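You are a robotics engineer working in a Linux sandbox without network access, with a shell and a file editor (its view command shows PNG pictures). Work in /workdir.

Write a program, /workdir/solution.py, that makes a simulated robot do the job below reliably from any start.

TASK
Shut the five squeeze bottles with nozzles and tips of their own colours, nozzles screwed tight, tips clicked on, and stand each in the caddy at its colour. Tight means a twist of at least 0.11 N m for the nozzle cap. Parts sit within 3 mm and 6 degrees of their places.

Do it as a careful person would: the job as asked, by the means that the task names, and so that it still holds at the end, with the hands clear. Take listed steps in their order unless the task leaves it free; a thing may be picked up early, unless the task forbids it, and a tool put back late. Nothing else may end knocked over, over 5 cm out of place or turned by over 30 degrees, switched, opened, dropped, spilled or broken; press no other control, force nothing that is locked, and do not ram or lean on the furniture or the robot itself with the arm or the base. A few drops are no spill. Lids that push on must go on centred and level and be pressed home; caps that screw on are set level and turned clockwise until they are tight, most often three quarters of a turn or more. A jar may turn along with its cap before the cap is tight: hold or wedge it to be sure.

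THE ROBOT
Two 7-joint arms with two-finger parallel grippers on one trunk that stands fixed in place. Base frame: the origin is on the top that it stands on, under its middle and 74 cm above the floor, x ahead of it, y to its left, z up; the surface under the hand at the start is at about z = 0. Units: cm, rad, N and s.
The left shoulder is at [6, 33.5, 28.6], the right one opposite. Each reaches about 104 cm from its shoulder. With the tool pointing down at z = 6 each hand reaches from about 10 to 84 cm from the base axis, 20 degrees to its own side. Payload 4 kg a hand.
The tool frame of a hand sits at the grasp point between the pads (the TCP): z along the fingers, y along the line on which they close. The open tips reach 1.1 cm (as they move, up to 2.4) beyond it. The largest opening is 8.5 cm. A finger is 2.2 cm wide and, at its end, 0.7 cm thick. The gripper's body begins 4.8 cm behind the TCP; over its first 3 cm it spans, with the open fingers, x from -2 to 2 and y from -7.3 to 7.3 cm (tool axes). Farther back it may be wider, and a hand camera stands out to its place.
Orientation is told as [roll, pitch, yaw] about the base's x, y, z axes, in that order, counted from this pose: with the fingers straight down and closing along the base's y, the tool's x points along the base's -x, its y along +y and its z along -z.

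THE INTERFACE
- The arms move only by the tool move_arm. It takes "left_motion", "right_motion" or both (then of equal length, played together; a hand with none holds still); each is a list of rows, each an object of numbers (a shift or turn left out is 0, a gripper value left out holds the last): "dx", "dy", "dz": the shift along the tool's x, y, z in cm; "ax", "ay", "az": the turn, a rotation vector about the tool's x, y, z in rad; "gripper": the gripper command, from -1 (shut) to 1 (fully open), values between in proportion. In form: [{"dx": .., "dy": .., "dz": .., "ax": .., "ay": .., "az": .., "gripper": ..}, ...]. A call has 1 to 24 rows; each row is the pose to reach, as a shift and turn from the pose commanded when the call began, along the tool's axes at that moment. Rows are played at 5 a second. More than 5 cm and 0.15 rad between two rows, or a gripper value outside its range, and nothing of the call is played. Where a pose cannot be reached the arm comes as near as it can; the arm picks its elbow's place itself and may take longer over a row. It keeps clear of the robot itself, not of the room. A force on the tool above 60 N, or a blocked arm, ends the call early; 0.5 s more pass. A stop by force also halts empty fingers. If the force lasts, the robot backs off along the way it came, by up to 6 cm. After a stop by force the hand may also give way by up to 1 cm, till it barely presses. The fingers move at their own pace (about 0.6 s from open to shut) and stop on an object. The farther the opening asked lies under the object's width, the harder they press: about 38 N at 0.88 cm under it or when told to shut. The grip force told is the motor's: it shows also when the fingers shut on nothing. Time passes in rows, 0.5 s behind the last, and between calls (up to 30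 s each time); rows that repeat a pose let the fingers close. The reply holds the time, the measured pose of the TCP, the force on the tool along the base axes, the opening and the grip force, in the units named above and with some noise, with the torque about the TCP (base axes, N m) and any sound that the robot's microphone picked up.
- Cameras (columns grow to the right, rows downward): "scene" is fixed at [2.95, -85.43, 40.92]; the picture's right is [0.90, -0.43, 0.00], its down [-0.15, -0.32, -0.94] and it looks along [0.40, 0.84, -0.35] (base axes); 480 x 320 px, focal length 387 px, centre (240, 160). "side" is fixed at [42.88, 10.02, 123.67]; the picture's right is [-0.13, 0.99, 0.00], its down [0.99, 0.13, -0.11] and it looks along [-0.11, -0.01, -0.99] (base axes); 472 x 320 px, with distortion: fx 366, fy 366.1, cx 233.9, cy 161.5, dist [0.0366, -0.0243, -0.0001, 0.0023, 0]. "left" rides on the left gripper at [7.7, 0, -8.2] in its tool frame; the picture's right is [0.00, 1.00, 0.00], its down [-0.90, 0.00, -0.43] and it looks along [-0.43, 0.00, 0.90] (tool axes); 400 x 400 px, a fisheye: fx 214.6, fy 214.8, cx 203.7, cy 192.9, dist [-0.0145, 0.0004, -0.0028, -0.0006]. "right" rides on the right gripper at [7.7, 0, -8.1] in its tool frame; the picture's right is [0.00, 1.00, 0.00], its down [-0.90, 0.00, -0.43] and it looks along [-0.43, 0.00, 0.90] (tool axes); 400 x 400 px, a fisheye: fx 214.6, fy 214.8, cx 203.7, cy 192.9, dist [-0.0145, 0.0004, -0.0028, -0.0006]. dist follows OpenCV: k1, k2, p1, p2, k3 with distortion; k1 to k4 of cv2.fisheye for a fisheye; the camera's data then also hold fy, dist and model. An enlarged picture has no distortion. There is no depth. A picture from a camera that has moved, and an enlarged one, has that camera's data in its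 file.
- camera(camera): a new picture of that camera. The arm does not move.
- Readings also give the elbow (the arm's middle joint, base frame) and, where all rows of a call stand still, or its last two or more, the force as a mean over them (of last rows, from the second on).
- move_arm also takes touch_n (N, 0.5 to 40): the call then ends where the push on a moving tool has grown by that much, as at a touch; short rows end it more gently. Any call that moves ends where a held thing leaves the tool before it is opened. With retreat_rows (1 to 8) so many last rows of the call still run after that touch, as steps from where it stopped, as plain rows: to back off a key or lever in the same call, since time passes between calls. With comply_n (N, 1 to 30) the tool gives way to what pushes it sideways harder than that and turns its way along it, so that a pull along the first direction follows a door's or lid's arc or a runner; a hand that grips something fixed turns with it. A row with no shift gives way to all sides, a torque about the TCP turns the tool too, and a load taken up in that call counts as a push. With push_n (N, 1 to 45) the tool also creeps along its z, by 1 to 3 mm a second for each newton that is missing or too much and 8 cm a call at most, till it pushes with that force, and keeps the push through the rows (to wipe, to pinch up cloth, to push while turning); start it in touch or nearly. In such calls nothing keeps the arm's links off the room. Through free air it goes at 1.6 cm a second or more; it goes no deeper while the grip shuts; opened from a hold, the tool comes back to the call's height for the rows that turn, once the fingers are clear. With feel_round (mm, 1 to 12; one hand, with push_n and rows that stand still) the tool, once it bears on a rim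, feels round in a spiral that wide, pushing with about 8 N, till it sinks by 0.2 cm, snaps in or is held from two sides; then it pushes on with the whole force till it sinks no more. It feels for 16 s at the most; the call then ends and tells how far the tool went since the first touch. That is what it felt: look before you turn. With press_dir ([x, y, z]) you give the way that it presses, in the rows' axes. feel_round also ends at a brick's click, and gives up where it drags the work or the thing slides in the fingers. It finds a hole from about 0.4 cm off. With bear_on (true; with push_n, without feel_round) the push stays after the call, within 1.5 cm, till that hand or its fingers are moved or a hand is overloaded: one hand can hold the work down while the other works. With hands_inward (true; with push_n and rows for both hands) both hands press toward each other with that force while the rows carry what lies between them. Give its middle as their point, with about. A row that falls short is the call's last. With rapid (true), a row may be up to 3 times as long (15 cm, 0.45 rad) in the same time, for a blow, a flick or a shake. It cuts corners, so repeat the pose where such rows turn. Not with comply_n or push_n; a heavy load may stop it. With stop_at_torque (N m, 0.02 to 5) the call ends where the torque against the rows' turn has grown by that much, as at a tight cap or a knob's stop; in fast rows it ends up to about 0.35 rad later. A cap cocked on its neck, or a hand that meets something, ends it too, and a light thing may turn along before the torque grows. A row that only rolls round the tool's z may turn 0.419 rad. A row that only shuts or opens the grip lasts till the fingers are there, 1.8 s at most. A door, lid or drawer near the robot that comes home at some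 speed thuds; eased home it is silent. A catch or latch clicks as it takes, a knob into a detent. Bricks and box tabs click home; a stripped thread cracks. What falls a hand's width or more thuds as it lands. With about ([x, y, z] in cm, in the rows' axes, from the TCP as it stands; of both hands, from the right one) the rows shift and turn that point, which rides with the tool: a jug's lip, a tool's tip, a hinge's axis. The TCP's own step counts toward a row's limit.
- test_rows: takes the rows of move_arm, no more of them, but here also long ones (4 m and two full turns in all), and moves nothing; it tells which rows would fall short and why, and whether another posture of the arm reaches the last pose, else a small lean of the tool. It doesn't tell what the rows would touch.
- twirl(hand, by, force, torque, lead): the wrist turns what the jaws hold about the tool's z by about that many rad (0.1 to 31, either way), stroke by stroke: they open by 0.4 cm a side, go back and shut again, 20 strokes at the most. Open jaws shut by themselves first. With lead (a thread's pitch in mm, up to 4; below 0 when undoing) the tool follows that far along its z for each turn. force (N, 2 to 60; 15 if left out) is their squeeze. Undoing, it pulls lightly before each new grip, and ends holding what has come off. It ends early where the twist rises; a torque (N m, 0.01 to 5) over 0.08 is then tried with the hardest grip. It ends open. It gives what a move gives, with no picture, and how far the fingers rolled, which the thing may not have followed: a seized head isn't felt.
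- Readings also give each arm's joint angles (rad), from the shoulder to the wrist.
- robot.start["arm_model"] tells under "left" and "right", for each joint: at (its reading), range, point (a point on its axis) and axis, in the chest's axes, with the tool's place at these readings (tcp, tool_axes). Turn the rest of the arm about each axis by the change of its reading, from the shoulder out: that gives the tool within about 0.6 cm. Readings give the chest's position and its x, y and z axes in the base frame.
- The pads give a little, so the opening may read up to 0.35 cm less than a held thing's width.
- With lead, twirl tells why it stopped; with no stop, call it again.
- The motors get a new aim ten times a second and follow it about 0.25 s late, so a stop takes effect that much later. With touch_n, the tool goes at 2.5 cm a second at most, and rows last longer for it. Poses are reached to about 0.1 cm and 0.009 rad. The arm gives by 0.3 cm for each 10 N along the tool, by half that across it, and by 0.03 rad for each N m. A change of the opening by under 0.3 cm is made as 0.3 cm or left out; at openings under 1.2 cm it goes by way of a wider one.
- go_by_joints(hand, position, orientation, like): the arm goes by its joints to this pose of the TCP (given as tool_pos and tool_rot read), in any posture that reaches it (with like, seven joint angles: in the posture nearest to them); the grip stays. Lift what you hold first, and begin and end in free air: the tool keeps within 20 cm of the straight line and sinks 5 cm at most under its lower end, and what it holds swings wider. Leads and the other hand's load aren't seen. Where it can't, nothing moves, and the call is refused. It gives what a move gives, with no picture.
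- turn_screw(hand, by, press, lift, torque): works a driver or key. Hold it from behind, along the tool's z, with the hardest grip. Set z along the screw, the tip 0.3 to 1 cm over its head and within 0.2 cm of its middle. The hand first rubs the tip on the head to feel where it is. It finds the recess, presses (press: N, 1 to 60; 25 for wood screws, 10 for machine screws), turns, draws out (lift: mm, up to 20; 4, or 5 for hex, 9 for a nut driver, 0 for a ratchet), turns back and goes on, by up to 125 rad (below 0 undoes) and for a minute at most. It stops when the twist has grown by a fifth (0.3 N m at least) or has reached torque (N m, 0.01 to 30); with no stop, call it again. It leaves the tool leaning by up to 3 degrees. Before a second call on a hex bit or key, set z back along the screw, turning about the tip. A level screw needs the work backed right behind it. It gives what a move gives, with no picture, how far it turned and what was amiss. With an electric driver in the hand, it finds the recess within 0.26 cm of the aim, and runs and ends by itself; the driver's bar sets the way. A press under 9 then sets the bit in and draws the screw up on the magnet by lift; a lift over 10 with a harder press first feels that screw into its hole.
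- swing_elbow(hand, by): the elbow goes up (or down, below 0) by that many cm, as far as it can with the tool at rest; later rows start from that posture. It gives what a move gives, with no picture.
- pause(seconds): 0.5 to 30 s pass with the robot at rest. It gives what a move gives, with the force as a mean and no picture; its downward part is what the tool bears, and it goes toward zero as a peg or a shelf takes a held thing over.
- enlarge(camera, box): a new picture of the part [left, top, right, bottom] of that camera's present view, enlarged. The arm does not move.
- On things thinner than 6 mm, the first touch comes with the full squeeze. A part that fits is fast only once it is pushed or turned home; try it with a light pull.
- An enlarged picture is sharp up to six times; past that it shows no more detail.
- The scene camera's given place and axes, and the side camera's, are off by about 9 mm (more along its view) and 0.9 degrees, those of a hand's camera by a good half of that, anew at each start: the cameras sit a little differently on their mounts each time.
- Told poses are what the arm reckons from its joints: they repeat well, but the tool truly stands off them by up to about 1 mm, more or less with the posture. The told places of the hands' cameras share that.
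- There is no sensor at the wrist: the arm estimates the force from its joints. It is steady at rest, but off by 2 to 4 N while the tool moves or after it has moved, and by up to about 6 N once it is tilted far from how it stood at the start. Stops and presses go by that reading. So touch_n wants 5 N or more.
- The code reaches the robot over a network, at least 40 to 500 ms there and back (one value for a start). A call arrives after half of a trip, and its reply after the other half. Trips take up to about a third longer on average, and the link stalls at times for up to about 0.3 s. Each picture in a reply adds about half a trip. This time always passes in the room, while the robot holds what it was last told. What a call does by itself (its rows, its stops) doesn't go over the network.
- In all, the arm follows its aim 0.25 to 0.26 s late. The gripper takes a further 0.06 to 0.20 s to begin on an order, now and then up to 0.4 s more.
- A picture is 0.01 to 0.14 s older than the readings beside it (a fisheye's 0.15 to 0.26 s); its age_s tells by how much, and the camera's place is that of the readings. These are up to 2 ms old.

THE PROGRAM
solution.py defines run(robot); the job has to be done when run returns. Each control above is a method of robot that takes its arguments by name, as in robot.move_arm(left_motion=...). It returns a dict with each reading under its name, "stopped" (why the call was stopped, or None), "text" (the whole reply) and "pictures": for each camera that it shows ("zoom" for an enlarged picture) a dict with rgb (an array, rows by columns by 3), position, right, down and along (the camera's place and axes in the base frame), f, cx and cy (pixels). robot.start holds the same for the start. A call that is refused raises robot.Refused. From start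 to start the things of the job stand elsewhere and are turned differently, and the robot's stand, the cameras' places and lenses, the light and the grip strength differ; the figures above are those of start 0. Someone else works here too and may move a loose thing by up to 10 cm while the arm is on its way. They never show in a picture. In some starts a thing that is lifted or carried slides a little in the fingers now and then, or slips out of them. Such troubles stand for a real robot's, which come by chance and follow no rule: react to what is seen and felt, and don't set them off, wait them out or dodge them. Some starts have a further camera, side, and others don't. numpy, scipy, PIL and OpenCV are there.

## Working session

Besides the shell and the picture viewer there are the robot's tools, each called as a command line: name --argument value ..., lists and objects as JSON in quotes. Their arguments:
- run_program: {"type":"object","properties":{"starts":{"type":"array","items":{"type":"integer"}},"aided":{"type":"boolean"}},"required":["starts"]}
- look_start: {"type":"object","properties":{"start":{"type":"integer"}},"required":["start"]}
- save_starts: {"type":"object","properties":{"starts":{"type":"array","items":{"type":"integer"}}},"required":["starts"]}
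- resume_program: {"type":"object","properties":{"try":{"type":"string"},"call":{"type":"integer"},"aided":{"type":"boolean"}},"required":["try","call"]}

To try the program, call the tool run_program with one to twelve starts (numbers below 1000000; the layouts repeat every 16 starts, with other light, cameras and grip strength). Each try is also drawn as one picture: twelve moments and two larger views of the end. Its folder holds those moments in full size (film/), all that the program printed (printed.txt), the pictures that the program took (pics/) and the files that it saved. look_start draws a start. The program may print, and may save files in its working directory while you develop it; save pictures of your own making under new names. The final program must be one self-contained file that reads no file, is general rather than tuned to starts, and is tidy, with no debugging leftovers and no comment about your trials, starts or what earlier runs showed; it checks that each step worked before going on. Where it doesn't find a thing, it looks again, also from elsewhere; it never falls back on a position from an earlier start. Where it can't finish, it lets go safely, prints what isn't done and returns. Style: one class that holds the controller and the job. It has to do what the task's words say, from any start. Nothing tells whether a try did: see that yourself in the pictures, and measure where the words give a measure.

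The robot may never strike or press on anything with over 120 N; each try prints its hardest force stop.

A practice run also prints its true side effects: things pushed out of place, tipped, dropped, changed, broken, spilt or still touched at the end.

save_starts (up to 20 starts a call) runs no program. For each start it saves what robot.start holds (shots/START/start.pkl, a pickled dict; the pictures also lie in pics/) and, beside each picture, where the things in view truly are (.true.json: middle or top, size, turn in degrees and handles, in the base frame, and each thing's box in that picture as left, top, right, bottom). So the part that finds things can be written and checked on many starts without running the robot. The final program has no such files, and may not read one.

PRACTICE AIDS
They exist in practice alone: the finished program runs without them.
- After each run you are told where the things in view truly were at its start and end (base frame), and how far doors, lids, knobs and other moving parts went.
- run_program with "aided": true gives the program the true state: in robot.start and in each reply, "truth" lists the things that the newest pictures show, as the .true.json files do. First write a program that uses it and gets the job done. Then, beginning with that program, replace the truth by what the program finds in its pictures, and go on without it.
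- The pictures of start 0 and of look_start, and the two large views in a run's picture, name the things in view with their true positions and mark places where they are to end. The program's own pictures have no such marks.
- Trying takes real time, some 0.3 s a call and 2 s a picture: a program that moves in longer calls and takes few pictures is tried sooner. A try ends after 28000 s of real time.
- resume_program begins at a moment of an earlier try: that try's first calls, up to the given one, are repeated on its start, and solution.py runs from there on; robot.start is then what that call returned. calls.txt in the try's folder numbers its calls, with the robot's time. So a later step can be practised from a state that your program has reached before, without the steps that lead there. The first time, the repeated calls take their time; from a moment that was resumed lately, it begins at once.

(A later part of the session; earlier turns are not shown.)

run_program --starts '[4012,4013,4014,4015,4016,4017,4018,4019,4020,4021,4022,4023]'

```text
start 4012: the program ran to its end; ended at 2000 s after 1371 calls; force stops 0; side effects: none; picture: runs/052_start4012/film.png
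truly, at the start (base frame, cm): bottle caddy middle [32.2, 11.5, 2.1], turned -48.0 degrees; squeeze bottle middle [39.3, 43.2, 6.4], turned -115.0 degrees; squeeze bottle middle [24.8, 61.3, 2.1], turned 178.0 degrees; squeeze bottle middle [41.0, 36.4, 6.4], turned -92.0 degrees; squeeze bottle middle [29.4, 31.9, 6.4], turned -40.0 degrees; squeeze bottle middle [26.3, 39.9, 6.4], turned 145.0 degrees; nozzle cap middle [49.7, -31.2, 1.1], turned -25.0 degrees; tip cap middle [44.7, -34.5, 1.5], turned 86.0 degrees; nozzle cap middle [22.3, -39.2, 1.4], turned 75.0 degrees; tip cap middle [31.9, -28.5, 1.5], turned -169.0 degrees; nozzle cap middle [31.8, -21.6, 2.3], turned 126.0 degrees; tip cap middle [29.4, -25.1, 1.5], turned 94.0 degrees; nozzle cap middle [36.0, -38.1, 1.1], turned -39.0 degrees; tip cap middle [19.9, -6.0, 0.7], turned 151.0 degrees; nozzle cap middle [22.1, -18.1, 1.4], turned -89.0 degrees; tip cap middle [42.4, -5.4, 0.7], turned -170.0 degrees
truly, at the end (base frame, cm): bottle caddy middle [32.2, 11.5, 2.1], turned -48.0 degrees; squeeze bottle middle [25.6, 20.6, 6.5], turned 131.0 degrees; squeeze bottle middle [29.3, 16.4, 6.5], turned 38.0 degrees; squeeze bottle middle [33.0, 12.1, 6.5], turned -117.0 degrees; squeeze bottle middle [36.7, 8.1, 6.5], turned 5.0 degrees; squeeze bottle middle [40.4, 3.8, 6.5], turned 0.0 degrees; nozzle cap middle [25.6, 20.6, 12.7], turned 135.0 degrees; tip cap middle [25.6, 20.6, 14.4], turned -88.0 degrees; nozzle cap middle [29.3, 16.4, 12.7], turned -15.0 degrees; tip cap middle [29.3, 16.4, 14.4], turned -14.0 degrees; nozzle cap middle [33.0, 12.1, 12.7], turned 22.0 degrees; tip cap middle [33.0, 12.1, 14.4], turned -46.0 degrees; nozzle cap middle [36.7, 8.1, 12.7], turned -109.0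 degrees; tip cap middle [36.7, 8.1, 14.4], turned -17.0 degrees; nozzle cap middle [40.4, 3.8, 12.7], turned -94.0 degrees; tip cap middle [40.4, 3.8, 14.4], turned -96.0 degrees
all five bottles are shut and stand in the caddy

start 4013: the program ran to its end; ended at 2340 s after 1564 calls; force stops 0; side effects: none; picture: runs/052_start4013/film.png
truly, at the start (base frame, cm): bottle caddy middle [35.8, 9.0, 2.1], turned -90.0 degrees; squeeze bottle middle [36.3, 41.7, 6.4], turned 80.0 degrees; squeeze bottle middle [15.2, 56.2, 2.1], turned 87.0 degrees; squeeze bottle middle [36.4, 34.9, 6.4], turned -160.0 degrees; squeeze bottle middle [16.4, 29.7, 5.5], turned 21.0 degrees; squeeze bottle middle [24.1, 38.4, 6.4], turned 100.0 degrees; nozzle cap middle [43.4, -3.0, 1.4], turned -8.0 degrees; tip cap middle [24.7, 1.2, 0.7], turned -25.0 degrees; nozzle cap middle [50.4, -15.1, 1.4], turned 75.0 degrees; tip cap middle [24.3, -19.1, 1.6], turned 108.0 degrees; nozzle cap middle [30.2, -23.2, 2.3], turned -107.0 degrees; tip cap middle [25.1, -3.9, 0.7], turned -17.0 degrees; nozzle cap middle [33.6, -39.2, 1.4], turned -163.0 degrees; tip cap middle [48.8, -5.9, 0.7], turned -12.0 degrees; nozzle cap middle [42.4, -37.7, 1.4], turned -141.0 degrees; tip cap middle [23.6, 21.5, 0.7], turned -169.0 degrees
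truly, at the end (base frame, cm): bottle caddy middle [35.8, 9.0, 2.1], turned -90.0 degrees; squeeze bottle middle [36.9, 20.3, 6.5], turned -36.0 degrees; squeeze bottle middle [36.9, 14.6, 6.5], turned 179.0 degrees; squeeze bottle middle [36.8, 9.0, 6.5], turned -99.0 degrees; squeeze bottle middle [36.9, 3.4, 6.5], turned 14.0 degrees; squeeze bottle middle [36.8, -2.3, 6.5], turned -59.0 degrees; nozzle cap middle [36.9, 20.3, 12.7], turned 121.0 degrees; tip cap middle [36.9, 20.3, 14.4], turned -36.0 degrees; nozzle cap middle [36.9, 14.6, 12.7], turned -72.0 degrees; tip cap middle [36.9, 14.6, 14.4], turned -49.0 degrees; nozzle cap middle [36.8, 9.0, 12.7], turned -24.0 degrees; tip cap middle [36.8, 9.0, 14.4], turned -71.0 degrees; nozzle cap middle [36.9, 3.4, 12.7], turned -81.0 degrees; tip cap middle [36.9, 3.4, 14.4], turned -82.0 degrees; nozzle cap middle [36.8, -2.3, 12.7], turned 147.0 degrees; tip cap middle [36.8, -2.3, 14.4], turned 114.0 degrees
orange: the orange tip is not on the bottle
purple: the right hand did not get the purple nozzle
pink: the pink tip slipped out of the right hand
all five bottles are shut and stand in the caddy

start 4014: the program ran to its end; ended at 4255 s after 2460 calls; force stops 0; side effects: none; picture: runs/052_start4014/film.png
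truly, at the start (base frame, cm): bottle caddy middle [37.1, 8.1, 2.1], turned -85.0 degrees; squeeze bottle middle [38.4, 44.4, 6.4], turned -88.0 degrees; squeeze bottle middle [12.5, 50.9, 5.5], turned 139.0 degrees; squeeze bottle middle [35.7, 36.2, 6.4], turned -103.0 degrees; squeeze bottle middle [21.7, 32.4, 6.4], turned -165.0 degrees; squeeze bottle middle [25.1, 44.8, 6.4], turned -62.0 degrees; nozzle cap middle [22.7, -14.7, 1.4], turned 102.0 degrees; tip cap middle [50.0, -26.2, 0.7], turned 53.0 degrees; nozzle cap middle [24.7, -39.6, 1.4], turned 126.0 degrees; tip cap middle [46.1, -28.8, 1.6], turned -35.0 degrees; nozzle cap middle [33.8, -17.4, 2.3], turned -11.0 degrees; tip cap middle [31.0, -10.0, 1.6], turned 174.0 degrees; nozzle cap middle [28.9, 2.6, 1.4], turned 55.0 degrees; tip cap middle [43.3, -10.5, 1.6], turned 19.0 degrees; nozzle cap middle [28.3, -31.8, 2.3], turned -134.0 degrees; tip cap middle [27.7, 21.2, 0.7], turned -178.0 degrees
truly, at the end (base frame, cm): bottle caddy middle [37.2, 8.1, 2.1], turned -85.0 degrees; squeeze bottle middle [37.2, 19.3, 6.5], turned -56.0 degrees; squeeze bottle middle [37.8, 13.8, 6.5], turned 99.0 degrees; squeeze bottle middle [11.4, 28.5, 2.1], turned -57.0 degrees; squeeze bottle middle [38.6, 2.7, 6.5], turned -124.0 degrees; squeeze bottle middle [39.0, -3.0, 6.5], turned -158.0 degrees; nozzle cap middle [37.2, 19.3, 12.7], turned 1.0 degrees; tip cap middle [37.2, 19.3, 14.4], turned 105.0 degrees; nozzle cap middle [37.8, 13.8, 12.7], turned -65.0 degrees; tip cap middle [37.8, 13.8, 14.4], turned -21.0 degrees; nozzle cap middle [16.6, 31.8, 2.1], turned 123.0 degrees; tip cap middle [18.1, 32.8, 2.1], turned -57.0 degrees; nozzle cap middle [38.6, 2.7, 12.7], turned -64.0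 degrees; tip cap middle [38.6, 2.7, 14.4], turned -63.0 degrees; nozzle cap middle [39.0, -3.0, 12.7], turned -43.0 degrees; tip cap middle [39.0, -3.0, 14.4], turned -52.0 degrees
orange: the orange bottle slipped out of the left hand
orange: the place was not free
orange: the orange bottle slipped out of the left hand
orange: the orange bottle slipped out of the right hand
orange: the orange bottle cannot be grasped
pink: the pink bottle slipped out of the left hand
purple: the purple nozzle slipped out of the right hand
orange: the orange bottle cannot be grasped
orange: the orange bottle cannot be grasped
orange: the orange bottle cannot be grasped
orange: the orange bottle cannot be grasped
not done: orange

start 4015: the program ran to its end; ended at 2240 s after 1476 calls; force stops 0; side effects: none; picture: runs/052_start4015/film.png
truly, at the start (base frame, cm): bottle caddy middle [31.3, -2.2, 2.1], turned -12.0 degrees; squeeze bottle middle [30.6, 34.6, 6.4], turned -87.0 degrees; squeeze bottle middle [24.0, 38.2, 6.4], turned 38.0 degrees; squeeze bottle middle [40.4, 25.9, 6.4], turned -81.0 degrees; squeeze bottle middle [17.2, 15.0, 5.5], turned -150.0 degrees; squeeze bottle middle [24.3, 29.0, 6.4], turned 23.0 degrees; nozzle cap middle [24.6, -44.0, 2.3], turned 81.0 degrees; tip cap middle [60.5, -22.3, 0.7], turned -14.0 degrees; nozzle cap middle [21.8, -39.5, 1.4], turned -72.0 degrees; tip cap middle [40.0, -15.1, 0.7], turned -95.0 degrees; nozzle cap middle [34.4, -31.1, 2.3], turned 42.0 degrees; tip cap middle [43.9, -12.8, 0.7], turned 126.0 degrees; nozzle cap middle [24.6, -17.6, 1.1], turned 23.0 degrees; tip cap middle [9.8, -15.2, 0.7], turned 132.0 degrees; nozzle cap middle [34.2, -26.1, 2.3], turned -62.0 degrees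; tip cap middle [45.6, -22.0, 1.6], turned -41.0 degrees
truly, at the end (base frame, cm): bottle caddy middle [31.3, -2.3, 2.1], turned -13.0 degrees; squeeze bottle middle [20.5, 1.1, 6.5], turned -5.0 degrees; squeeze bottle middle [25.9, -0.1, 6.5], turned 151.0 degrees; squeeze bottle middle [31.5, -1.4, 6.5], turned -37.0 degrees; squeeze bottle middle [36.8, -2.6, 6.5], turned 17.0 degrees; squeeze bottle middle [42.4, -3.7, 6.5], turned -28.0 degrees; nozzle cap middle [20.5, 1.1, 12.7], turned 20.0 degrees; tip cap middle [20.5, 1.1, 14.4], turned -11.0 degrees; nozzle cap middle [25.9, -0.1, 12.7], turned 28.0 degrees; tip cap middle [25.9, -0.1, 14.4], turned 38.0 degrees; nozzle cap middle [31.5, -1.4, 12.7], turned -81.0 degrees; tip cap middle [31.5, -1.4, 14.4], turned -81.0 degrees; nozzle cap middle [36.8, -2.6, 12.7], turned 107.0 degrees; tip cap middle [36.8, -2.6, 14.4], turned 140.0 degrees; nozzle cap middle [42.4, -3.7, 12.7], turned -81.0 degrees; tip cap middle [42.4, -3.7, 14.4], turned 9.0 degrees
purple: the right hand did not get the purple tip
all five bottles are shut and stand in the caddy

start 4016: the program ran to its end; ended at 2556 s after 1647 calls; force stops 0; side effects: none; picture: runs/052_start4016/film.png
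truly, at the start (base frame, cm): bottle caddy middle [37.5, 9.9, 2.1], turned -85.0 degrees; squeeze bottle middle [40.8, 45.3, 6.4], turned 97.0 degrees; squeeze bottle middle [19.4, 63.0, 2.1], turned 59.0 degrees; squeeze bottle middle [40.6, 37.6, 6.4], turned 74.0 degrees; squeeze bottle middle [18.9, 24.1, 5.5], turned 79.0 degrees; squeeze bottle middle [29.8, 40.0, 6.4], turned -105.0 degrees; nozzle cap middle [45.6, -21.9, 2.3], turned 100.0 degrees; tip cap middle [42.0, -6.7, 0.6], turned 109.0 degrees; nozzle cap middle [35.1, -41.2, 1.4], turned -33.0 degrees; tip cap middle [46.5, 0.3, 0.7], turned -171.0 degrees; nozzle cap middle [39.8, -15.9, 2.3], turned 134.0 degrees; tip cap middle [25.8, -41.2, 0.7], turned -6.0 degrees; nozzle cap middle [43.5, -38.1, 1.4], turned -82.0 degrees; tip cap middle [56.4, -15.8, 0.7], turned -36.0 degrees; nozzle cap middle [27.9, 4.2, 1.4], turned -110.0 degrees; tip cap middle [56.0, -24.0, 0.7], turned 5.0 degrees
truly, at the end (base frame, cm): bottle caddy middle [34.5, 10.1, 2.1], turned -86.0 degrees; squeeze bottle middle [34.5, 21.4, 6.5], turned -14.0 degrees; squeeze bottle middle [35.2, 15.8, 6.5], turned -164.0 degrees; squeeze bottle middle [35.6, 10.3, 6.5], turned 125.0 degrees; squeeze bottle middle [36.0, 4.5, 6.5], turned 34.0 degrees; squeeze bottle middle [36.3, -1.0, 6.5], turned -45.0 degrees; nozzle cap middle [34.5, 21.4, 12.7], turned -79.0 degrees; tip cap middle [34.5, 21.4, 14.4], turned 33.0 degrees; nozzle cap middle [35.2, 15.8, 12.7], turned -17.0 degrees; tip cap middle [35.2, 15.8, 14.4], turned -14.0 degrees; nozzle cap middle [35.6, 10.3, 12.7], turned -55.0 degrees; tip cap middle [35.6, 10.3, 14.4], turned -54.0 degrees; nozzle cap middle [36.0, 4.5, 12.7], turned -106.0 degrees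; tip cap middle [36.0, 4.5, 14.4], turned -102.0 degrees; nozzle cap middle [36.3, -1.0, 12.7], turned -46.0 degrees; tip cap middle [36.3, -1.0, 14.4], turned -27.0 degrees
yellow: the yellow hole is not where it was
teal: the teal bottle slipped out of the right hand
orange: the orange bottle slipped out of the right hand
all five bottles are shut and stand in the caddy

start 4017: the program ran to its end; ended at 2070 s after 1397 calls; force stops 0; side effects: none; picture: runs/052_start4017/film.png
truly, at the start (base frame, cm): bottle caddy middle [37.1, 7.6, 2.1], turned -95.0 degrees; squeeze bottle middle [40.5, 43.6, 6.4], turned -69.0 degrees; squeeze bottle middle [28.0, 61.5, 2.1], turned 4.0 degrees; squeeze bottle middle [39.3, 35.9, 6.4], turned 101.0 degrees; squeeze bottle middle [26.5, 29.2, 6.4], turned -160.0 degrees; squeeze bottle middle [16.0, 33.3, 5.5], turned -29.0 degrees; nozzle cap middle [33.6, -28.8, 2.3], turned -119.0 degrees; tip cap middle [52.2, -21.9, 0.7], turned -20.0 degrees; nozzle cap middle [51.4, -30.8, 1.4], turned 67.0 degrees; tip cap middle [23.2, -38.7, 0.7], turned -86.0 degrees; nozzle cap middle [41.3, -23.4, 2.3], turned -1.0 degrees; tip cap middle [43.7, -39.2, 0.7], turned -61.0 degrees; nozzle cap middle [20.7, 15.9, 1.4], turned -133.0 degrees; tip cap middle [19.8, -1.0, 0.7], turned 4.0 degrees; nozzle cap middle [29.3, -30.2, 2.3], turned -24.0 degrees; tip cap middle [21.5, -11.8, 0.6], turned -170.0 degrees
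truly, at the end (base frame, cm): bottle caddy middle [37.1, 7.6, 2.1], turned -95.0 degrees; squeeze bottle middle [38.9, 18.6, 6.5], turned -145.0 degrees; squeeze bottle middle [38.6, 13.1, 6.5], turned -143.0 degrees; squeeze bottle middle [38.2, 7.4, 6.5], turned 170.0 degrees; squeeze bottle middle [37.7, 2.0, 6.5], turned -153.0 degrees; squeeze bottle middle [37.3, -3.6, 6.5], turned 112.0 degrees; nozzle cap middle [38.9, 18.6, 12.7], turned -21.0 degrees; tip cap middle [38.9, 18.6, 14.4], turned -35.0 degrees; nozzle cap middle [38.6, 13.1, 12.7], turned -40.0 degrees; tip cap middle [38.6, 13.1, 14.4], turned -39.0 degrees; nozzle cap middle [38.2, 7.4, 12.7], turned -37.0 degrees; tip cap middle [38.2, 7.4, 14.4], turned -38.0 degrees; nozzle cap middle [37.7, 2.0, 12.7], turned -53.0 degrees; tip cap middle [37.7, 2.0, 14.4], turned -34.0 degrees; nozzle cap middle [37.3, -3.6, 12.7], turned 111.0 degrees; tip cap middle [37.3, -3.6, 14.4], turned -142.0 degrees
teal: the right hand did not get the teal nozzle
all five bottles are shut and stand in the caddy

start 4018: the program ran to its end; ended at 2213 s after 1529 calls; force stops 0; side effects: none; picture: runs/052_start4018/film.png
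truly, at the start (base frame, cm): bottle caddy middle [35.8, 9.0, 2.1], turned -90.0 degrees; squeeze bottle middle [39.4, 43.4, 6.4], turned -67.0 degrees; squeeze bottle middle [28.4, 60.3, 5.5], turned 160.0 degrees; squeeze bottle middle [37.8, 34.4, 6.4], turned -8.0 degrees; squeeze bottle middle [28.2, 27.5, 6.4], turned 95.0 degrees; squeeze bottle middle [18.1, 32.9, 5.5], turned -102.0 degrees; nozzle cap middle [52.2, -17.1, 1.4], turned -136.0 degrees; tip cap middle [27.8, 11.0, 0.7], turned 30.0 degrees; nozzle cap middle [46.8, -24.9, 2.3], turned -113.0 degrees; tip cap middle [38.7, -44.0, 0.7], turned -98.0 degrees; nozzle cap middle [37.3, -17.2, 2.3], turned 37.0 degrees; tip cap middle [17.7, -12.5, 0.7], turned 48.0 degrees; nozzle cap middle [43.5, 3.1, 1.4], turned 161.0 degrees; tip cap middle [25.3, -18.2, 1.6], turned 40.0 degrees; nozzle cap middle [47.4, -31.7, 2.3], turned 19.0 degrees; tip cap middle [24.1, -33.8, 1.6], turned 79.0 degrees
truly, at the end (base frame, cm): bottle caddy middle [35.8, 9.0, 2.1], turned -90.0 degrees; squeeze bottle middle [36.7, 20.1, 6.5], turned -134.0 degrees; squeeze bottle middle [36.8, 14.6, 6.5], turned 16.0 degrees; squeeze bottle middle [36.7, 9.1, 6.5], turned -140.0 degrees; squeeze bottle middle [36.9, 3.4, 6.5], turned 108.0 degrees; squeeze bottle middle [36.8, -2.1, 6.5], turned -167.0 degrees; nozzle cap middle [36.7, 20.1, 12.7], turned -23.0 degrees; tip cap middle [36.7, 20.1, 14.4], turned -24.0 degrees; nozzle cap middle [36.8, 14.6, 12.7], turned -25.0 degrees; tip cap middle [36.8, 14.6, 14.4], turned -40.0 degrees; nozzle cap middle [36.7, 9.1, 12.7], turned 125.0 degrees; tip cap middle [36.7, 9.1, 14.4], turned 146.0 degrees; nozzle cap middle [36.9, 3.4, 12.7], turned -31.0 degrees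; tip cap middle [36.9, 3.4, 14.4], turned -31.0 degrees; nozzle cap middle [36.8, -2.1, 12.7], turned -55.0 degrees; tip cap middle [36.8, -2.1, 14.4], turned 119.0 degrees
all five bottles are shut and stand in the caddy

start 4019: the program ran to its end; ended at 2394 s after 1571 calls; force stops 0; side effects: none; picture: runs/052_start4019/film.png
truly, at the start (base frame, cm): bottle caddy middle [33.4, 18.7, 2.1], turned -87.0 degrees; squeeze bottle middle [33.1, 53.8, 6.4], turned -76.0 degrees; squeeze bottle middle [27.9, 70.8, 2.1], turned -5.0 degrees; squeeze bottle middle [27.5, 47.2, 6.4], turned 18.0 degrees; squeeze bottle middle [22.4, 38.8, 6.4], turned 52.0 degrees; squeeze bottle middle [21.2, 49.5, 6.4], turned 173.0 degrees; nozzle cap middle [27.4, -19.5, 2.3], turned 173.0 degrees; tip cap middle [56.8, -10.9, 0.7], turned 29.0 degrees; nozzle cap middle [29.2, -32.2, 1.4], turned 56.0 degrees; tip cap middle [44.4, 0.1, 1.0], turned 24.0 degrees; nozzle cap middle [30.7, -8.7, 2.3], turned -13.0 degrees; tip cap middle [23.8, -9.8, 1.6], turned 70.0 degrees; nozzle cap middle [47.3, -17.3, 1.4], turned -14.0 degrees; tip cap middle [27.0, 3.0, 0.6], turned 90.0 degrees; nozzle cap middle [16.1, -7.0, 1.4], turned 68.0 degrees; tip cap middle [25.2, 5.0, 0.7], turned -162.0 degrees
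truly, at the end (base frame, cm): bottle caddy middle [33.4, 18.7, 2.1], turned -87.0 degrees; squeeze bottle middle [33.9, 30.0, 6.5], turned -144.0 degrees; squeeze bottle middle [34.1, 24.3, 6.5], turned -163.0 degrees; squeeze bottle middle [34.3, 18.6, 6.5], turned -23.0 degrees; squeeze bottle middle [34.5, 13.1, 6.5], turned 81.0 degrees; squeeze bottle middle [34.8, 7.5, 6.5], turned -75.0 degrees; nozzle cap middle [33.9, 30.0, 12.7], turned -60.0 degrees; nozzle cap middle [34.1, 24.3, 12.7], turned 86.0 degrees; tip cap middle [34.1, 24.3, 14.4], turned -157.0 degrees; nozzle cap middle [34.3, 18.6, 12.7], turned -27.0 degrees; tip cap middle [34.3, 18.6, 14.4], turned 81.0 degrees; nozzle cap middle [34.5, 13.1, 12.7], turned -46.0 degrees; tip cap middle [34.5, 13.1, 14.4], turned 173.0 degrees; nozzle cap middle [34.8, 7.5, 12.7], turned 128.0 degrees; tip cap middle [34.8, 7.5, 14.4], turned 127.0 degrees; paint caddy leaflet middle [57.7, 18.8, 13.3], turned -91.0 degrees
orange: the right hand did not get the orange tip
all five bottles are shut and stand in the caddy

start 4020: the program ran to its end; ended at 2281 s after 1396 calls; force stops 0; side effects: none; picture: runs/052_start4020/film.png
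truly, at the start (base frame, cm): bottle caddy middle [30.7, 3.8, 2.1], turned 179.0 degrees; squeeze bottle middle [39.4, 35.3, 6.4], turned 29.0 degrees; squeeze bottle middle [26.8, 43.2, 6.4], turned 14.0 degrees; squeeze bottle middle [30.8, 28.5, 6.4], turned 81.0 degrees; squeeze bottle middle [21.4, 13.1, 3.5], turned 124.0 degrees; squeeze bottle middle [18.4, 42.6, 2.1], turned 83.0 degrees; nozzle cap middle [45.1, -30.0, 2.3], turned 162.0 degrees; tip cap middle [42.7, -49.4, 0.7], turned -104.0 degrees; nozzle cap middle [28.5, -17.0, 1.4], turned 0.0 degrees; tip cap middle [12.7, -16.8, 0.7], turned 100.0 degrees; nozzle cap middle [33.7, -32.1, 2.3], turned 64.0 degrees; tip cap middle [35.5, -40.2, 1.6], turned 158.0 degrees; nozzle cap middle [18.9, -6.9, 1.4], turned 26.0 degrees; tip cap middle [13.5, -42.7, 0.7], turned 70.0 degrees; nozzle cap middle [52.0, -31.5, 1.4], turned 90.0 degrees; tip cap middle [50.9, -39.9, 0.6], turned 21.0 degrees
truly, at the end (base frame, cm): bottle caddy middle [30.7, 3.8, 2.1], turned 179.0 degrees; squeeze bottle middle [41.8, 2.5, 6.5], turned 43.0 degrees; squeeze bottle middle [36.3, 2.7, 6.5], turned -107.0 degrees; squeeze bottle middle [30.7, 2.7, 6.5], turned -148.0 degrees; squeeze bottle middle [25.1, 2.9, 6.5], turned 38.0 degrees; squeeze bottle middle [19.5, 3.0, 6.5], turned -157.0 degrees; nozzle cap middle [41.8, 2.5, 12.7], turned 63.0 degrees; tip cap middle [41.8, 2.5, 14.4], turned 61.0 degrees; nozzle cap middle [36.3, 2.7, 12.7], turned -58.0 degrees; tip cap middle [36.3, 2.7, 14.4], turned -66.0 degrees; nozzle cap middle [30.7, 2.7, 12.7], turned 26.0 degrees; tip cap middle [30.7, 2.7, 14.4], turned 58.0 degrees; nozzle cap middle [25.1, 2.9, 12.7], turned -85.0 degrees; tip cap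 middle [25.1, 2.9, 14.4], turned -82.0 degrees; nozzle cap middle [19.5, 3.0, 12.7], turned 50.0 degrees; tip cap middle [19.5, 3.0, 14.4], turned -166.0 degrees
all five bottles are shut and stand in the caddy

start 4021: the program ran to its end; ended at 2244 s after 1586 calls; force stops 0; side effects: none; picture: runs/052_start4021/film.png
truly, at the start (base frame, cm): bottle caddy middle [26.6, -5.1, 2.1], turned 5.0 degrees; squeeze bottle middle [33.2, 30.2, 6.4], turned -76.0 degrees; squeeze bottle middle [18.7, 34.3, 6.4], turned 112.0 degrees; squeeze bottle middle [31.9, 22.7, 6.4], turned -101.0 degrees; squeeze bottle middle [30.6, 7.1, 5.5], turned -56.0 degrees; squeeze bottle middle [22.8, 27.0, 6.4], turned -111.0 degrees; nozzle cap middle [28.6, -15.9, 1.4], turned -153.0 degrees; tip cap middle [14.2, -14.2, 0.7], turned 72.0 degrees; nozzle cap middle [41.6, -39.5, 2.3], turned -22.0 degrees; tip cap middle [41.3, -34.0, 1.6], turned 18.0 degrees; nozzle cap middle [28.1, -40.3, 2.3], turned 104.0 degrees; tip cap middle [18.7, -43.9, 1.6], turned 90.0 degrees; nozzle cap middle [36.2, -30.8, 2.3], turned -36.0 degrees; tip cap middle [19.6, -33.7, 1.6], turned 96.0 degrees; nozzle cap middle [38.8, -52.6, 1.4], turned -160.0 degrees; tip cap middle [26.6, -45.5, 1.6], turned -23.0 degrees
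truly, at the end (base frame, cm): bottle caddy middle [26.6, -5.1, 2.1], turned 5.0 degrees; squeeze bottle middle [15.3, -5.2, 6.5], turned -84.0 degrees; squeeze bottle middle [20.9, -4.7, 6.5], turned 1.0 degrees; squeeze bottle middle [26.5, -4.1, 6.5], turned -180.0 degrees; squeeze bottle middle [32.1, -3.6, 6.5], turned 48.0 degrees; squeeze bottle middle [37.6, -3.1, 6.5], turned 165.0 degrees; nozzle cap middle [15.3, -5.2, 12.7], turned 17.0 degrees; tip cap middle [15.3, -5.2, 14.4], turned -31.0 degrees; nozzle cap middle [20.9, -4.7, 12.7], turned -157.0 degrees; tip cap middle [20.9, -4.7, 14.4], turned -140.0 degrees; nozzle cap middle [26.5, -4.1, 12.7], turned -99.0 degrees; tip cap middle [26.5, -4.1, 14.4], turned -122.0 degrees; nozzle cap middle [32.1, -3.6, 12.7], turned 35.0 degrees; tip cap middle [32.1, -3.6, 14.4], turned 5.0 degrees; nozzle cap middle [37.6, -3.1, 12.7], turned -95.0 degrees; tip cap middle [37.6, -3.1, 14.4], turned -85.0 degrees
orange: the orange tip slipped out of the right hand
purple: the purple tip slipped out of the right hand
purple: the purple bottle slipped out of the right hand
yellow: the yellow bottle slipped out of the right hand
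all five bottles are shut and stand in the caddy

start 4022: the program ran to its end; ended at 2486 s after 1661 calls; force stops 0; side effects: none; picture: runs/052_start4022/film.png
truly, at the start (base frame, cm): bottle caddy middle [32.6, 12.1, 2.1], turned -15.0 degrees; squeeze bottle middle [40.4, 45.6, 6.4], turned -68.0 degrees; squeeze bottle middle [34.7, 60.8, 5.5], turned 11.0 degrees; squeeze bottle middle [40.6, 37.0, 6.4], turned -83.0 degrees; squeeze bottle middle [23.7, 25.2, 5.5], turned 90.0 degrees; squeeze bottle middle [28.6, 39.7, 6.4], turned 32.0 degrees; nozzle cap middle [33.1, -39.9, 1.4], turned -137.0 degrees; tip cap middle [19.6, -13.6, 0.6], turned 170.0 degrees; nozzle cap middle [43.7, -23.4, 2.3], turned 161.0 degrees; tip cap middle [40.6, -6.3, 0.7], turned -174.0 degrees; nozzle cap middle [33.4, -27.8, 2.3], turned 17.0 degrees; tip cap middle [57.8, -19.1, 0.7], turned -57.0 degrees; nozzle cap middle [22.4, -16.7, 2.3], turned -157.0 degrees; tip cap middle [41.9, -35.6, 1.6], turned -37.0 degrees; nozzle cap middle [26.5, 0.8, 1.4], turned 154.0 degrees; tip cap middle [32.9, -15.6, 1.6], turned 61.0 degrees
truly, at the end (base frame, cm): bottle caddy middle [32.6, 12.1, 2.1], turned -15.0 degrees; squeeze bottle middle [22.2, 15.8, 6.5], turned -28.0 degrees; squeeze bottle middle [27.4, 14.5, 6.5], turned -129.0 degrees; squeeze bottle middle [32.9, 13.1, 6.5], turned -69.0 degrees; squeeze bottle middle [38.3, 11.7, 6.5], turned 131.0 degrees; squeeze bottle middle [43.8, 10.1, 6.5], turned 37.0 degrees; nozzle cap middle [22.2, 15.8, 12.7], turned -129.0 degrees; tip cap middle [22.2, 15.8, 14.4], turned -95.0 degrees; nozzle cap middle [27.4, 14.5, 12.7], turned -93.0 degrees; tip cap middle [27.4,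 14.5, 14.4], turned -71.0 degrees; nozzle cap middle [32.9, 13.1, 12.7], turned 54.0 degrees; tip cap middle [32.9, 13.1, 14.4], turned 39.0 degrees; nozzle cap middle [38.3, 11.7, 12.7], turned -24.0 degrees; tip cap middle [38.3, 11.7, 14.4], turned -31.0 degrees; nozzle cap middle [43.8, 10.1, 12.7], turned 45.0 degrees; tip cap middle [43.8, 10.1, 14.4], turned 49.0 degrees
purple: the purple nozzle does not go on
purple: the purple tip slipped out of the right hand
pink: the pink nozzle is not on the bottle
all five bottles are shut and stand in the caddy

start 4023: the program ran to its end; ended at 2535 s after 1412 calls; force stops 0; side effects: none; picture: runs/052_start4023/film.png
truly, at the start (base frame, cm): bottle caddy middle [38.3, -1.8, 2.1], turned 109.0 degrees; squeeze bottle middle [38.7, 36.0, 6.4], turned -72.0 degrees; squeeze bottle middle [14.0, 39.7, 2.1], turned 86.0 degrees; squeeze bottle middle [38.4, 27.4, 6.4], turned -87.0 degrees; squeeze bottle middle [14.3, 2.7, 5.5], turned -23.0 degrees; squeeze bottle middle [28.6, 32.0, 6.4], turned -107.0 degrees; nozzle cap middle [26.2, -48.6, 1.4], turned 102.0 degrees; tip cap middle [41.6, -28.6, 1.5], turned 153.0 degrees; nozzle cap middle [49.7, -41.4, 1.4], turned -73.0 degrees; tip cap middle [37.9, -44.3, 1.5], turned 128.0 degrees; nozzle cap middle [34.3, -32.0, 2.3], turned 108.0 degrees; tip cap middle [50.6, -26.1, 0.6], turned 25.0 degrees; nozzle cap middle [33.6, -40.2, 2.3], turned 159.0 degrees; tip cap middle [17.2, -38.4, 0.7], turned -72.0 degrees; nozzle cap middle [20.8, -43.4, 1.4], turned -120.0 degrees; tip cap middle [30.6, -30.8, 1.5], turned 15.0 degrees
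truly, at the end (base frame, cm): bottle caddy middle [38.3, -1.8, 2.1], turned 109.0 degrees; squeeze bottle middle [40.9, -12.9, 6.5], turned -119.0 degrees; squeeze bottle middle [39.2, -7.5, 6.5], turned 111.0 degrees; squeeze bottle middle [37.3, -2.2, 6.5], turned -21.0 degrees; squeeze bottle middle [35.6, 3.1, 6.5], turned -51.0 degrees; squeeze bottle middle [33.7, 8.4, 6.5], turned -178.0 degrees; nozzle cap middle [40.9, -12.9, 12.7], turned -22.0 degrees; tip cap middle [40.9, -12.9, 14.4], turned 6.0 degrees; nozzle cap middle [39.2, -7.5, 12.7], turned -35.0 degrees; tip cap middle [39.2, -7.5, 14.4], turned -2.0 degrees; nozzle cap middle [37.3, -2.2, 12.7], turned -24.0 degrees; tip cap middle [37.3, -2.2, 14.4], turned 85.0 degrees; nozzle cap middle [35.6, 3.1, 12.7], turned -124.0 degrees; tip cap middle [35.6, 3.1, 14.4], turned -102.0 degrees; nozzle cap middle [33.7, 8.4, 12.7], turned -145.0 degrees; tip cap middle [33.7, 8.4, 14.4], turned 63.0 degrees
teal: the teal bottle slipped out of the right hand
yellow: the yellow bottle slipped out of the left hand
all five bottles are shut and stand in the caddy
```

```bash
cd /workdir && ls runs | tail -15 && cmp solution.py final_052.py && wc -l solution.py && ls runs/052_start4019 && tail -40 runs/052_start4019/printed.txt
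```

```text
049_start4011
050_start4006
051_start4006
052_start4012
052_start4013
052_start4014
052_start4015
052_start4016
052_start4017
052_start4018
052_start4019
052_start4020
052_start4021
052_start4022
052_start4023
2115 solution.py
calls.txt
film
film.png
pics
printed.txt
solution.py
orange: the right hand did not get the orange tip
all five bottles are shut and stand in the caddy
```

View /workdir/runs/052_start4019/film.png

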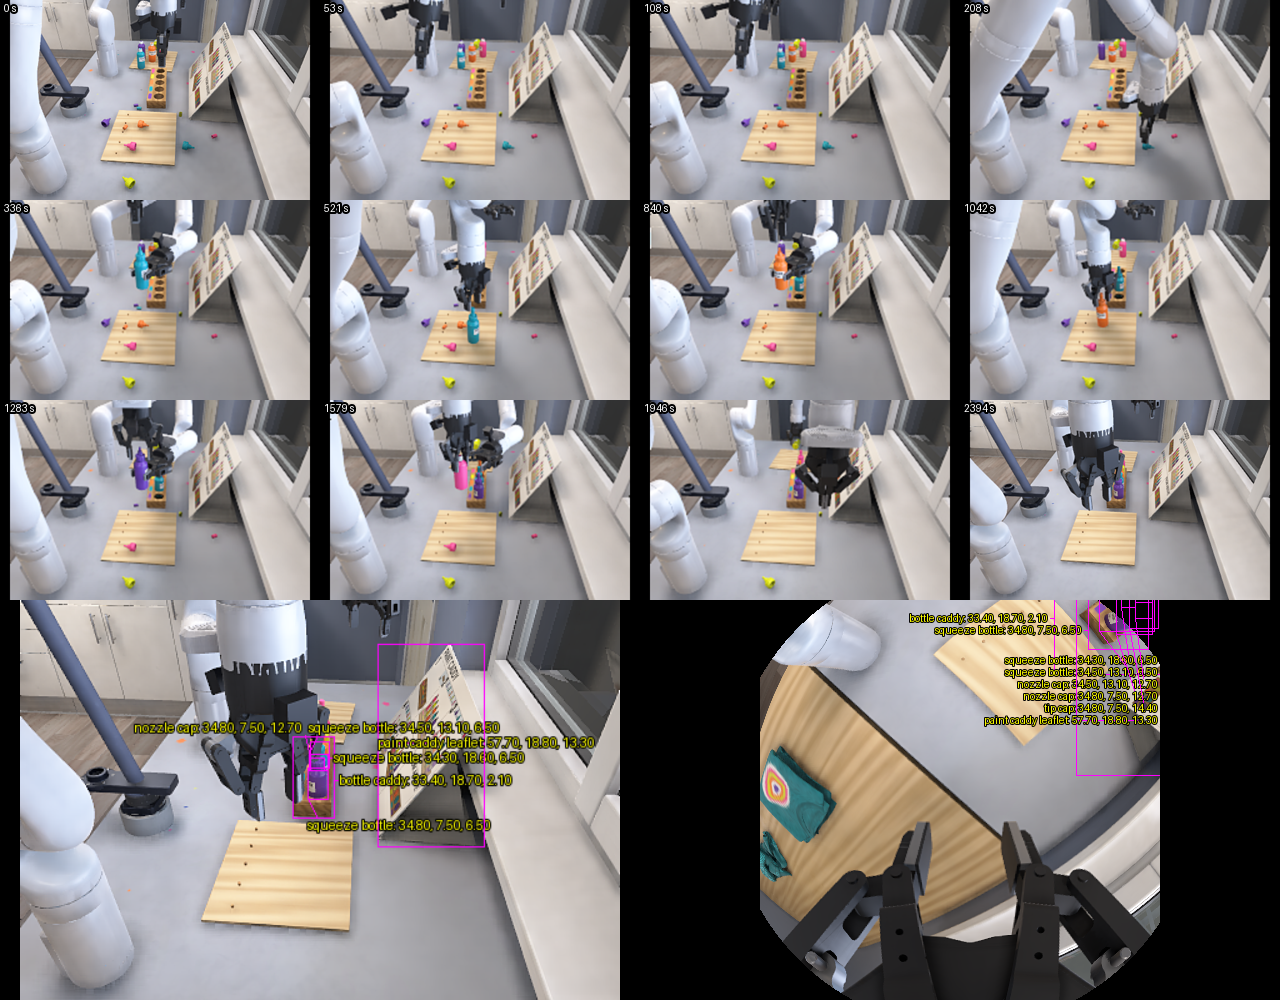

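```bash
cd /workdir && ls runs/052_start4019/pics | grep png | tail -30; tail -30 runs/052_start4019/calls.txt | cut -c1-200; cat pv.py
```

```text
841_zoom.png
847_zoom.png
855_zoom.png
857_zoom.png
862_zoom.png
864_zoom.png
874_zoom.png
876_zoom.png
878_zoom.png
894_zoom.png
896_zoom.png
898_zoom.png
912_zoom.png
914_zoom.png
916_zoom.png
925_zoom.png
927_zoom.png
929_zoom.png
937_zoom.png
940_zoom.png
947_zoom.png
956_zoom.png
958_zoom.png
961_zoom.png
963_zoom.png
973_zoom.png
975_zoom.png
977_zoom.png
988_zoom.png
998_zoom.png
1538 2362.9 s move_arm
1539 2364.1 s move_arm
1540 2366.6 s go_by_joints
1541 2369.3 s go_by_joints
1542 2370.1 s move_arm
1543 2374.3 s go_by_joints
1544 2375.1 s move_arm
1545 2376.3 s pause
1546 2376.4 s enlarge
1547 2376.6 s enlarge
1548 2376.8 s enlarge
1549 2376.9 s enlarge
1550 2380.3 s go_by_joints
1551 2381.1 s move_arm
1552 2382.2 s pause
1553 2382.3 s enlarge
1554 2382.5 s enlarge
1555 2382.7 s enlarge
1556 2382.9 s enlarge
1557 2385.7 s go_by_joints
1558 2386.5 s move_arm
1559 2387.7 s pause
1560 2387.8 s enlarge
1561 2388.0 s enlarge
1562 2388.2 s enlarge
1563 2388.4 s enlarge
1564 2391.2 s go_by_joints
1565 2392.1 s move_arm
1566 2393.0 s go_by_joints
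1567 2393.8 s move_arm
from raw import *
run=sys.argv[1]; lo,hi=int(sys.argv[2]),int(sys.argv[3]); size=int(sys.argv[4]) if len(sys.argv)>4 else 250
ims=[]
for g in groups(run):
    if lo<=g[0]<=hi:
        if len(g)==4: v=wide(run,g,'right'); items=[(g[0],v.rgb,v.told)]
        else: items=[(n,pic(run,n)['rgb'],camera_pose(pic(run,n))) for n in g]
        for n,im,P in items:
            im=cv2.resize(im,(size,size),interpolation=cv2.INTER_AREA); cv2.putText(im,f'{n} {np.round(P[:3,3]).astype(int)}',(3,14),0,.5,(255,0,0),2); ims.append(im)
            if len(sys.argv)>5: print(n,P[:3,3],P[:3,2],P[:3,1])
save('v/a.png',mosaic(ims,2000//size))
```

```bash
cd /workdir && export OMP_NUM_THREADS=1 OPENBLAS_NUM_THREADS=1 && python pv.py 052_start4019 1480 1570 450 && ls runs/052_start4019/pics | grep png | sort -n | tail -40 | tr '\n' ' '
```

```text
1483_zoom.png 1484_zoom.png 1485_zoom.png 1486_zoom.png 1490_zoom.png 1491_zoom.png 1492_zoom.png 1493_zoom.png 1498_zoom.png 1501_zoom.png 1509_zoom.png 1517_zoom.png 1519_zoom.png 1522_zoom.png 1524_zoom.png 1534_zoom.png 1536_zoom.png 1538_zoom.png 1553_zoom.png 1563_zoom.png 1566_zoom.png 1577_zoom.png 1580_zoom.png 1586_zoom.png 1594_zoom.png 1596_zoom.png 1601_zoom.png 1603_zoom.png 1618_zoom.png 1619_zoom.png 1620_zoom.png 1621_zoom.png 1625_zoom.png 1626_zoom.png 1627_zoom.png 1628_zoom.png 1632_zoom.png 1633_zoom.png 1634_zoom.png 1635_zoom.png 
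```

View /workdir/v/a.png

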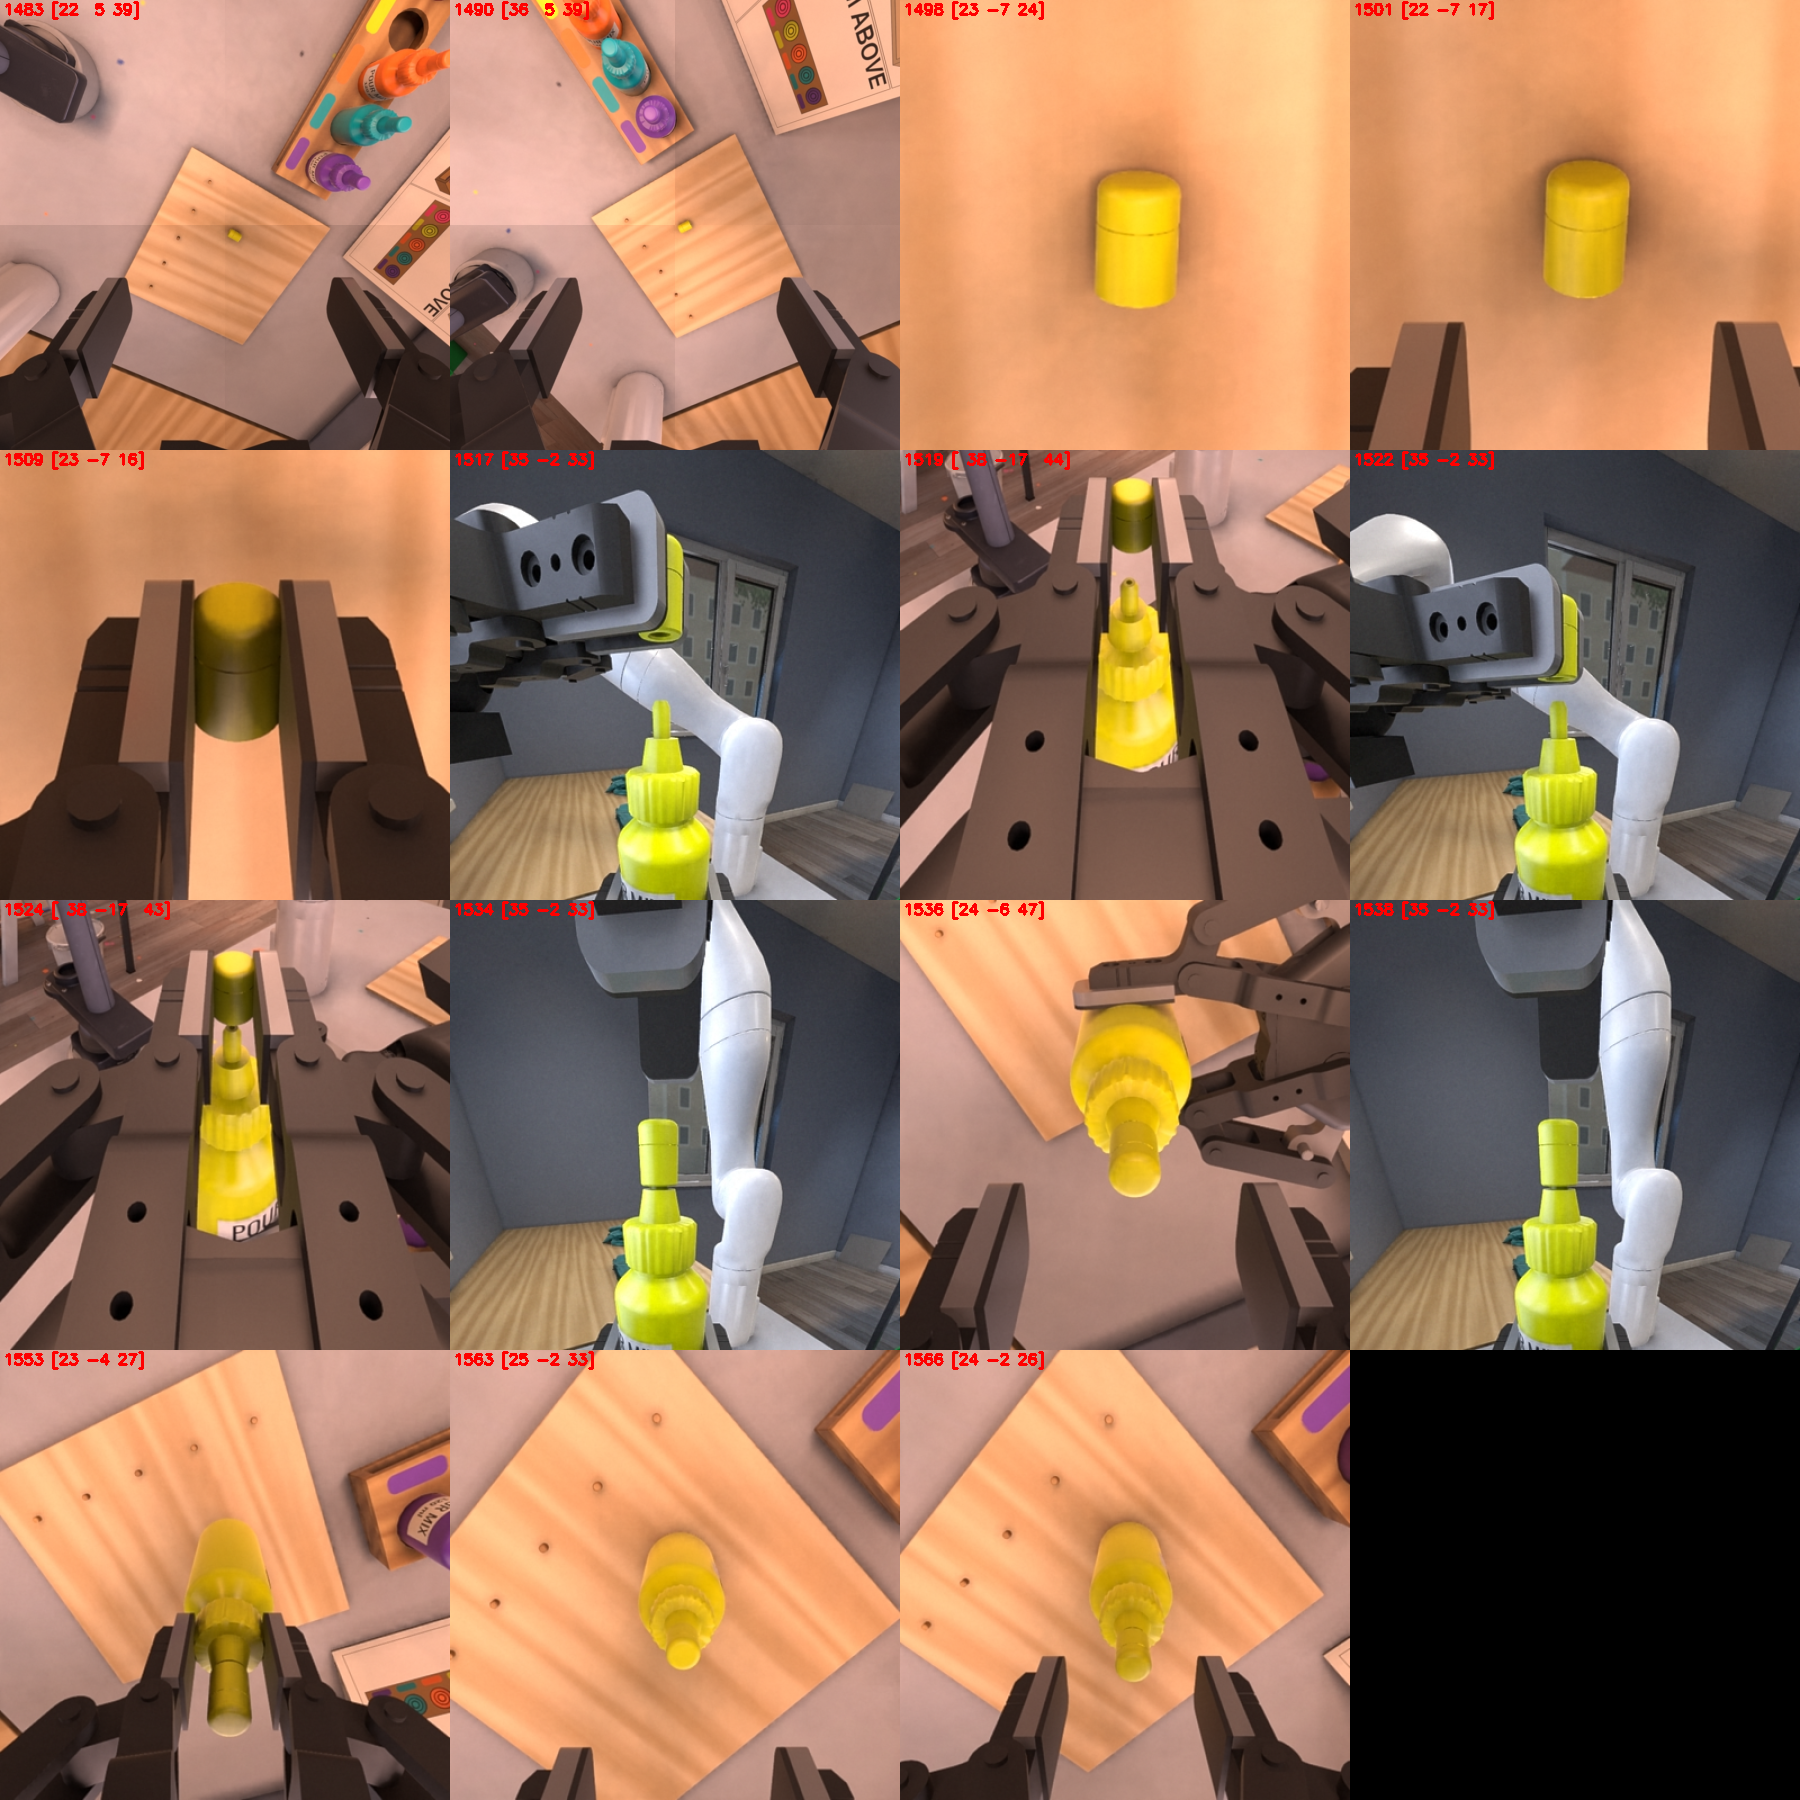

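```bash
cd /workdir && export OMP_NUM_THREADS=1 OPENBLAS_NUM_THREADS=1 && python pv.py 052_start4019 1600 1640 900
```

```text
(no output)
```

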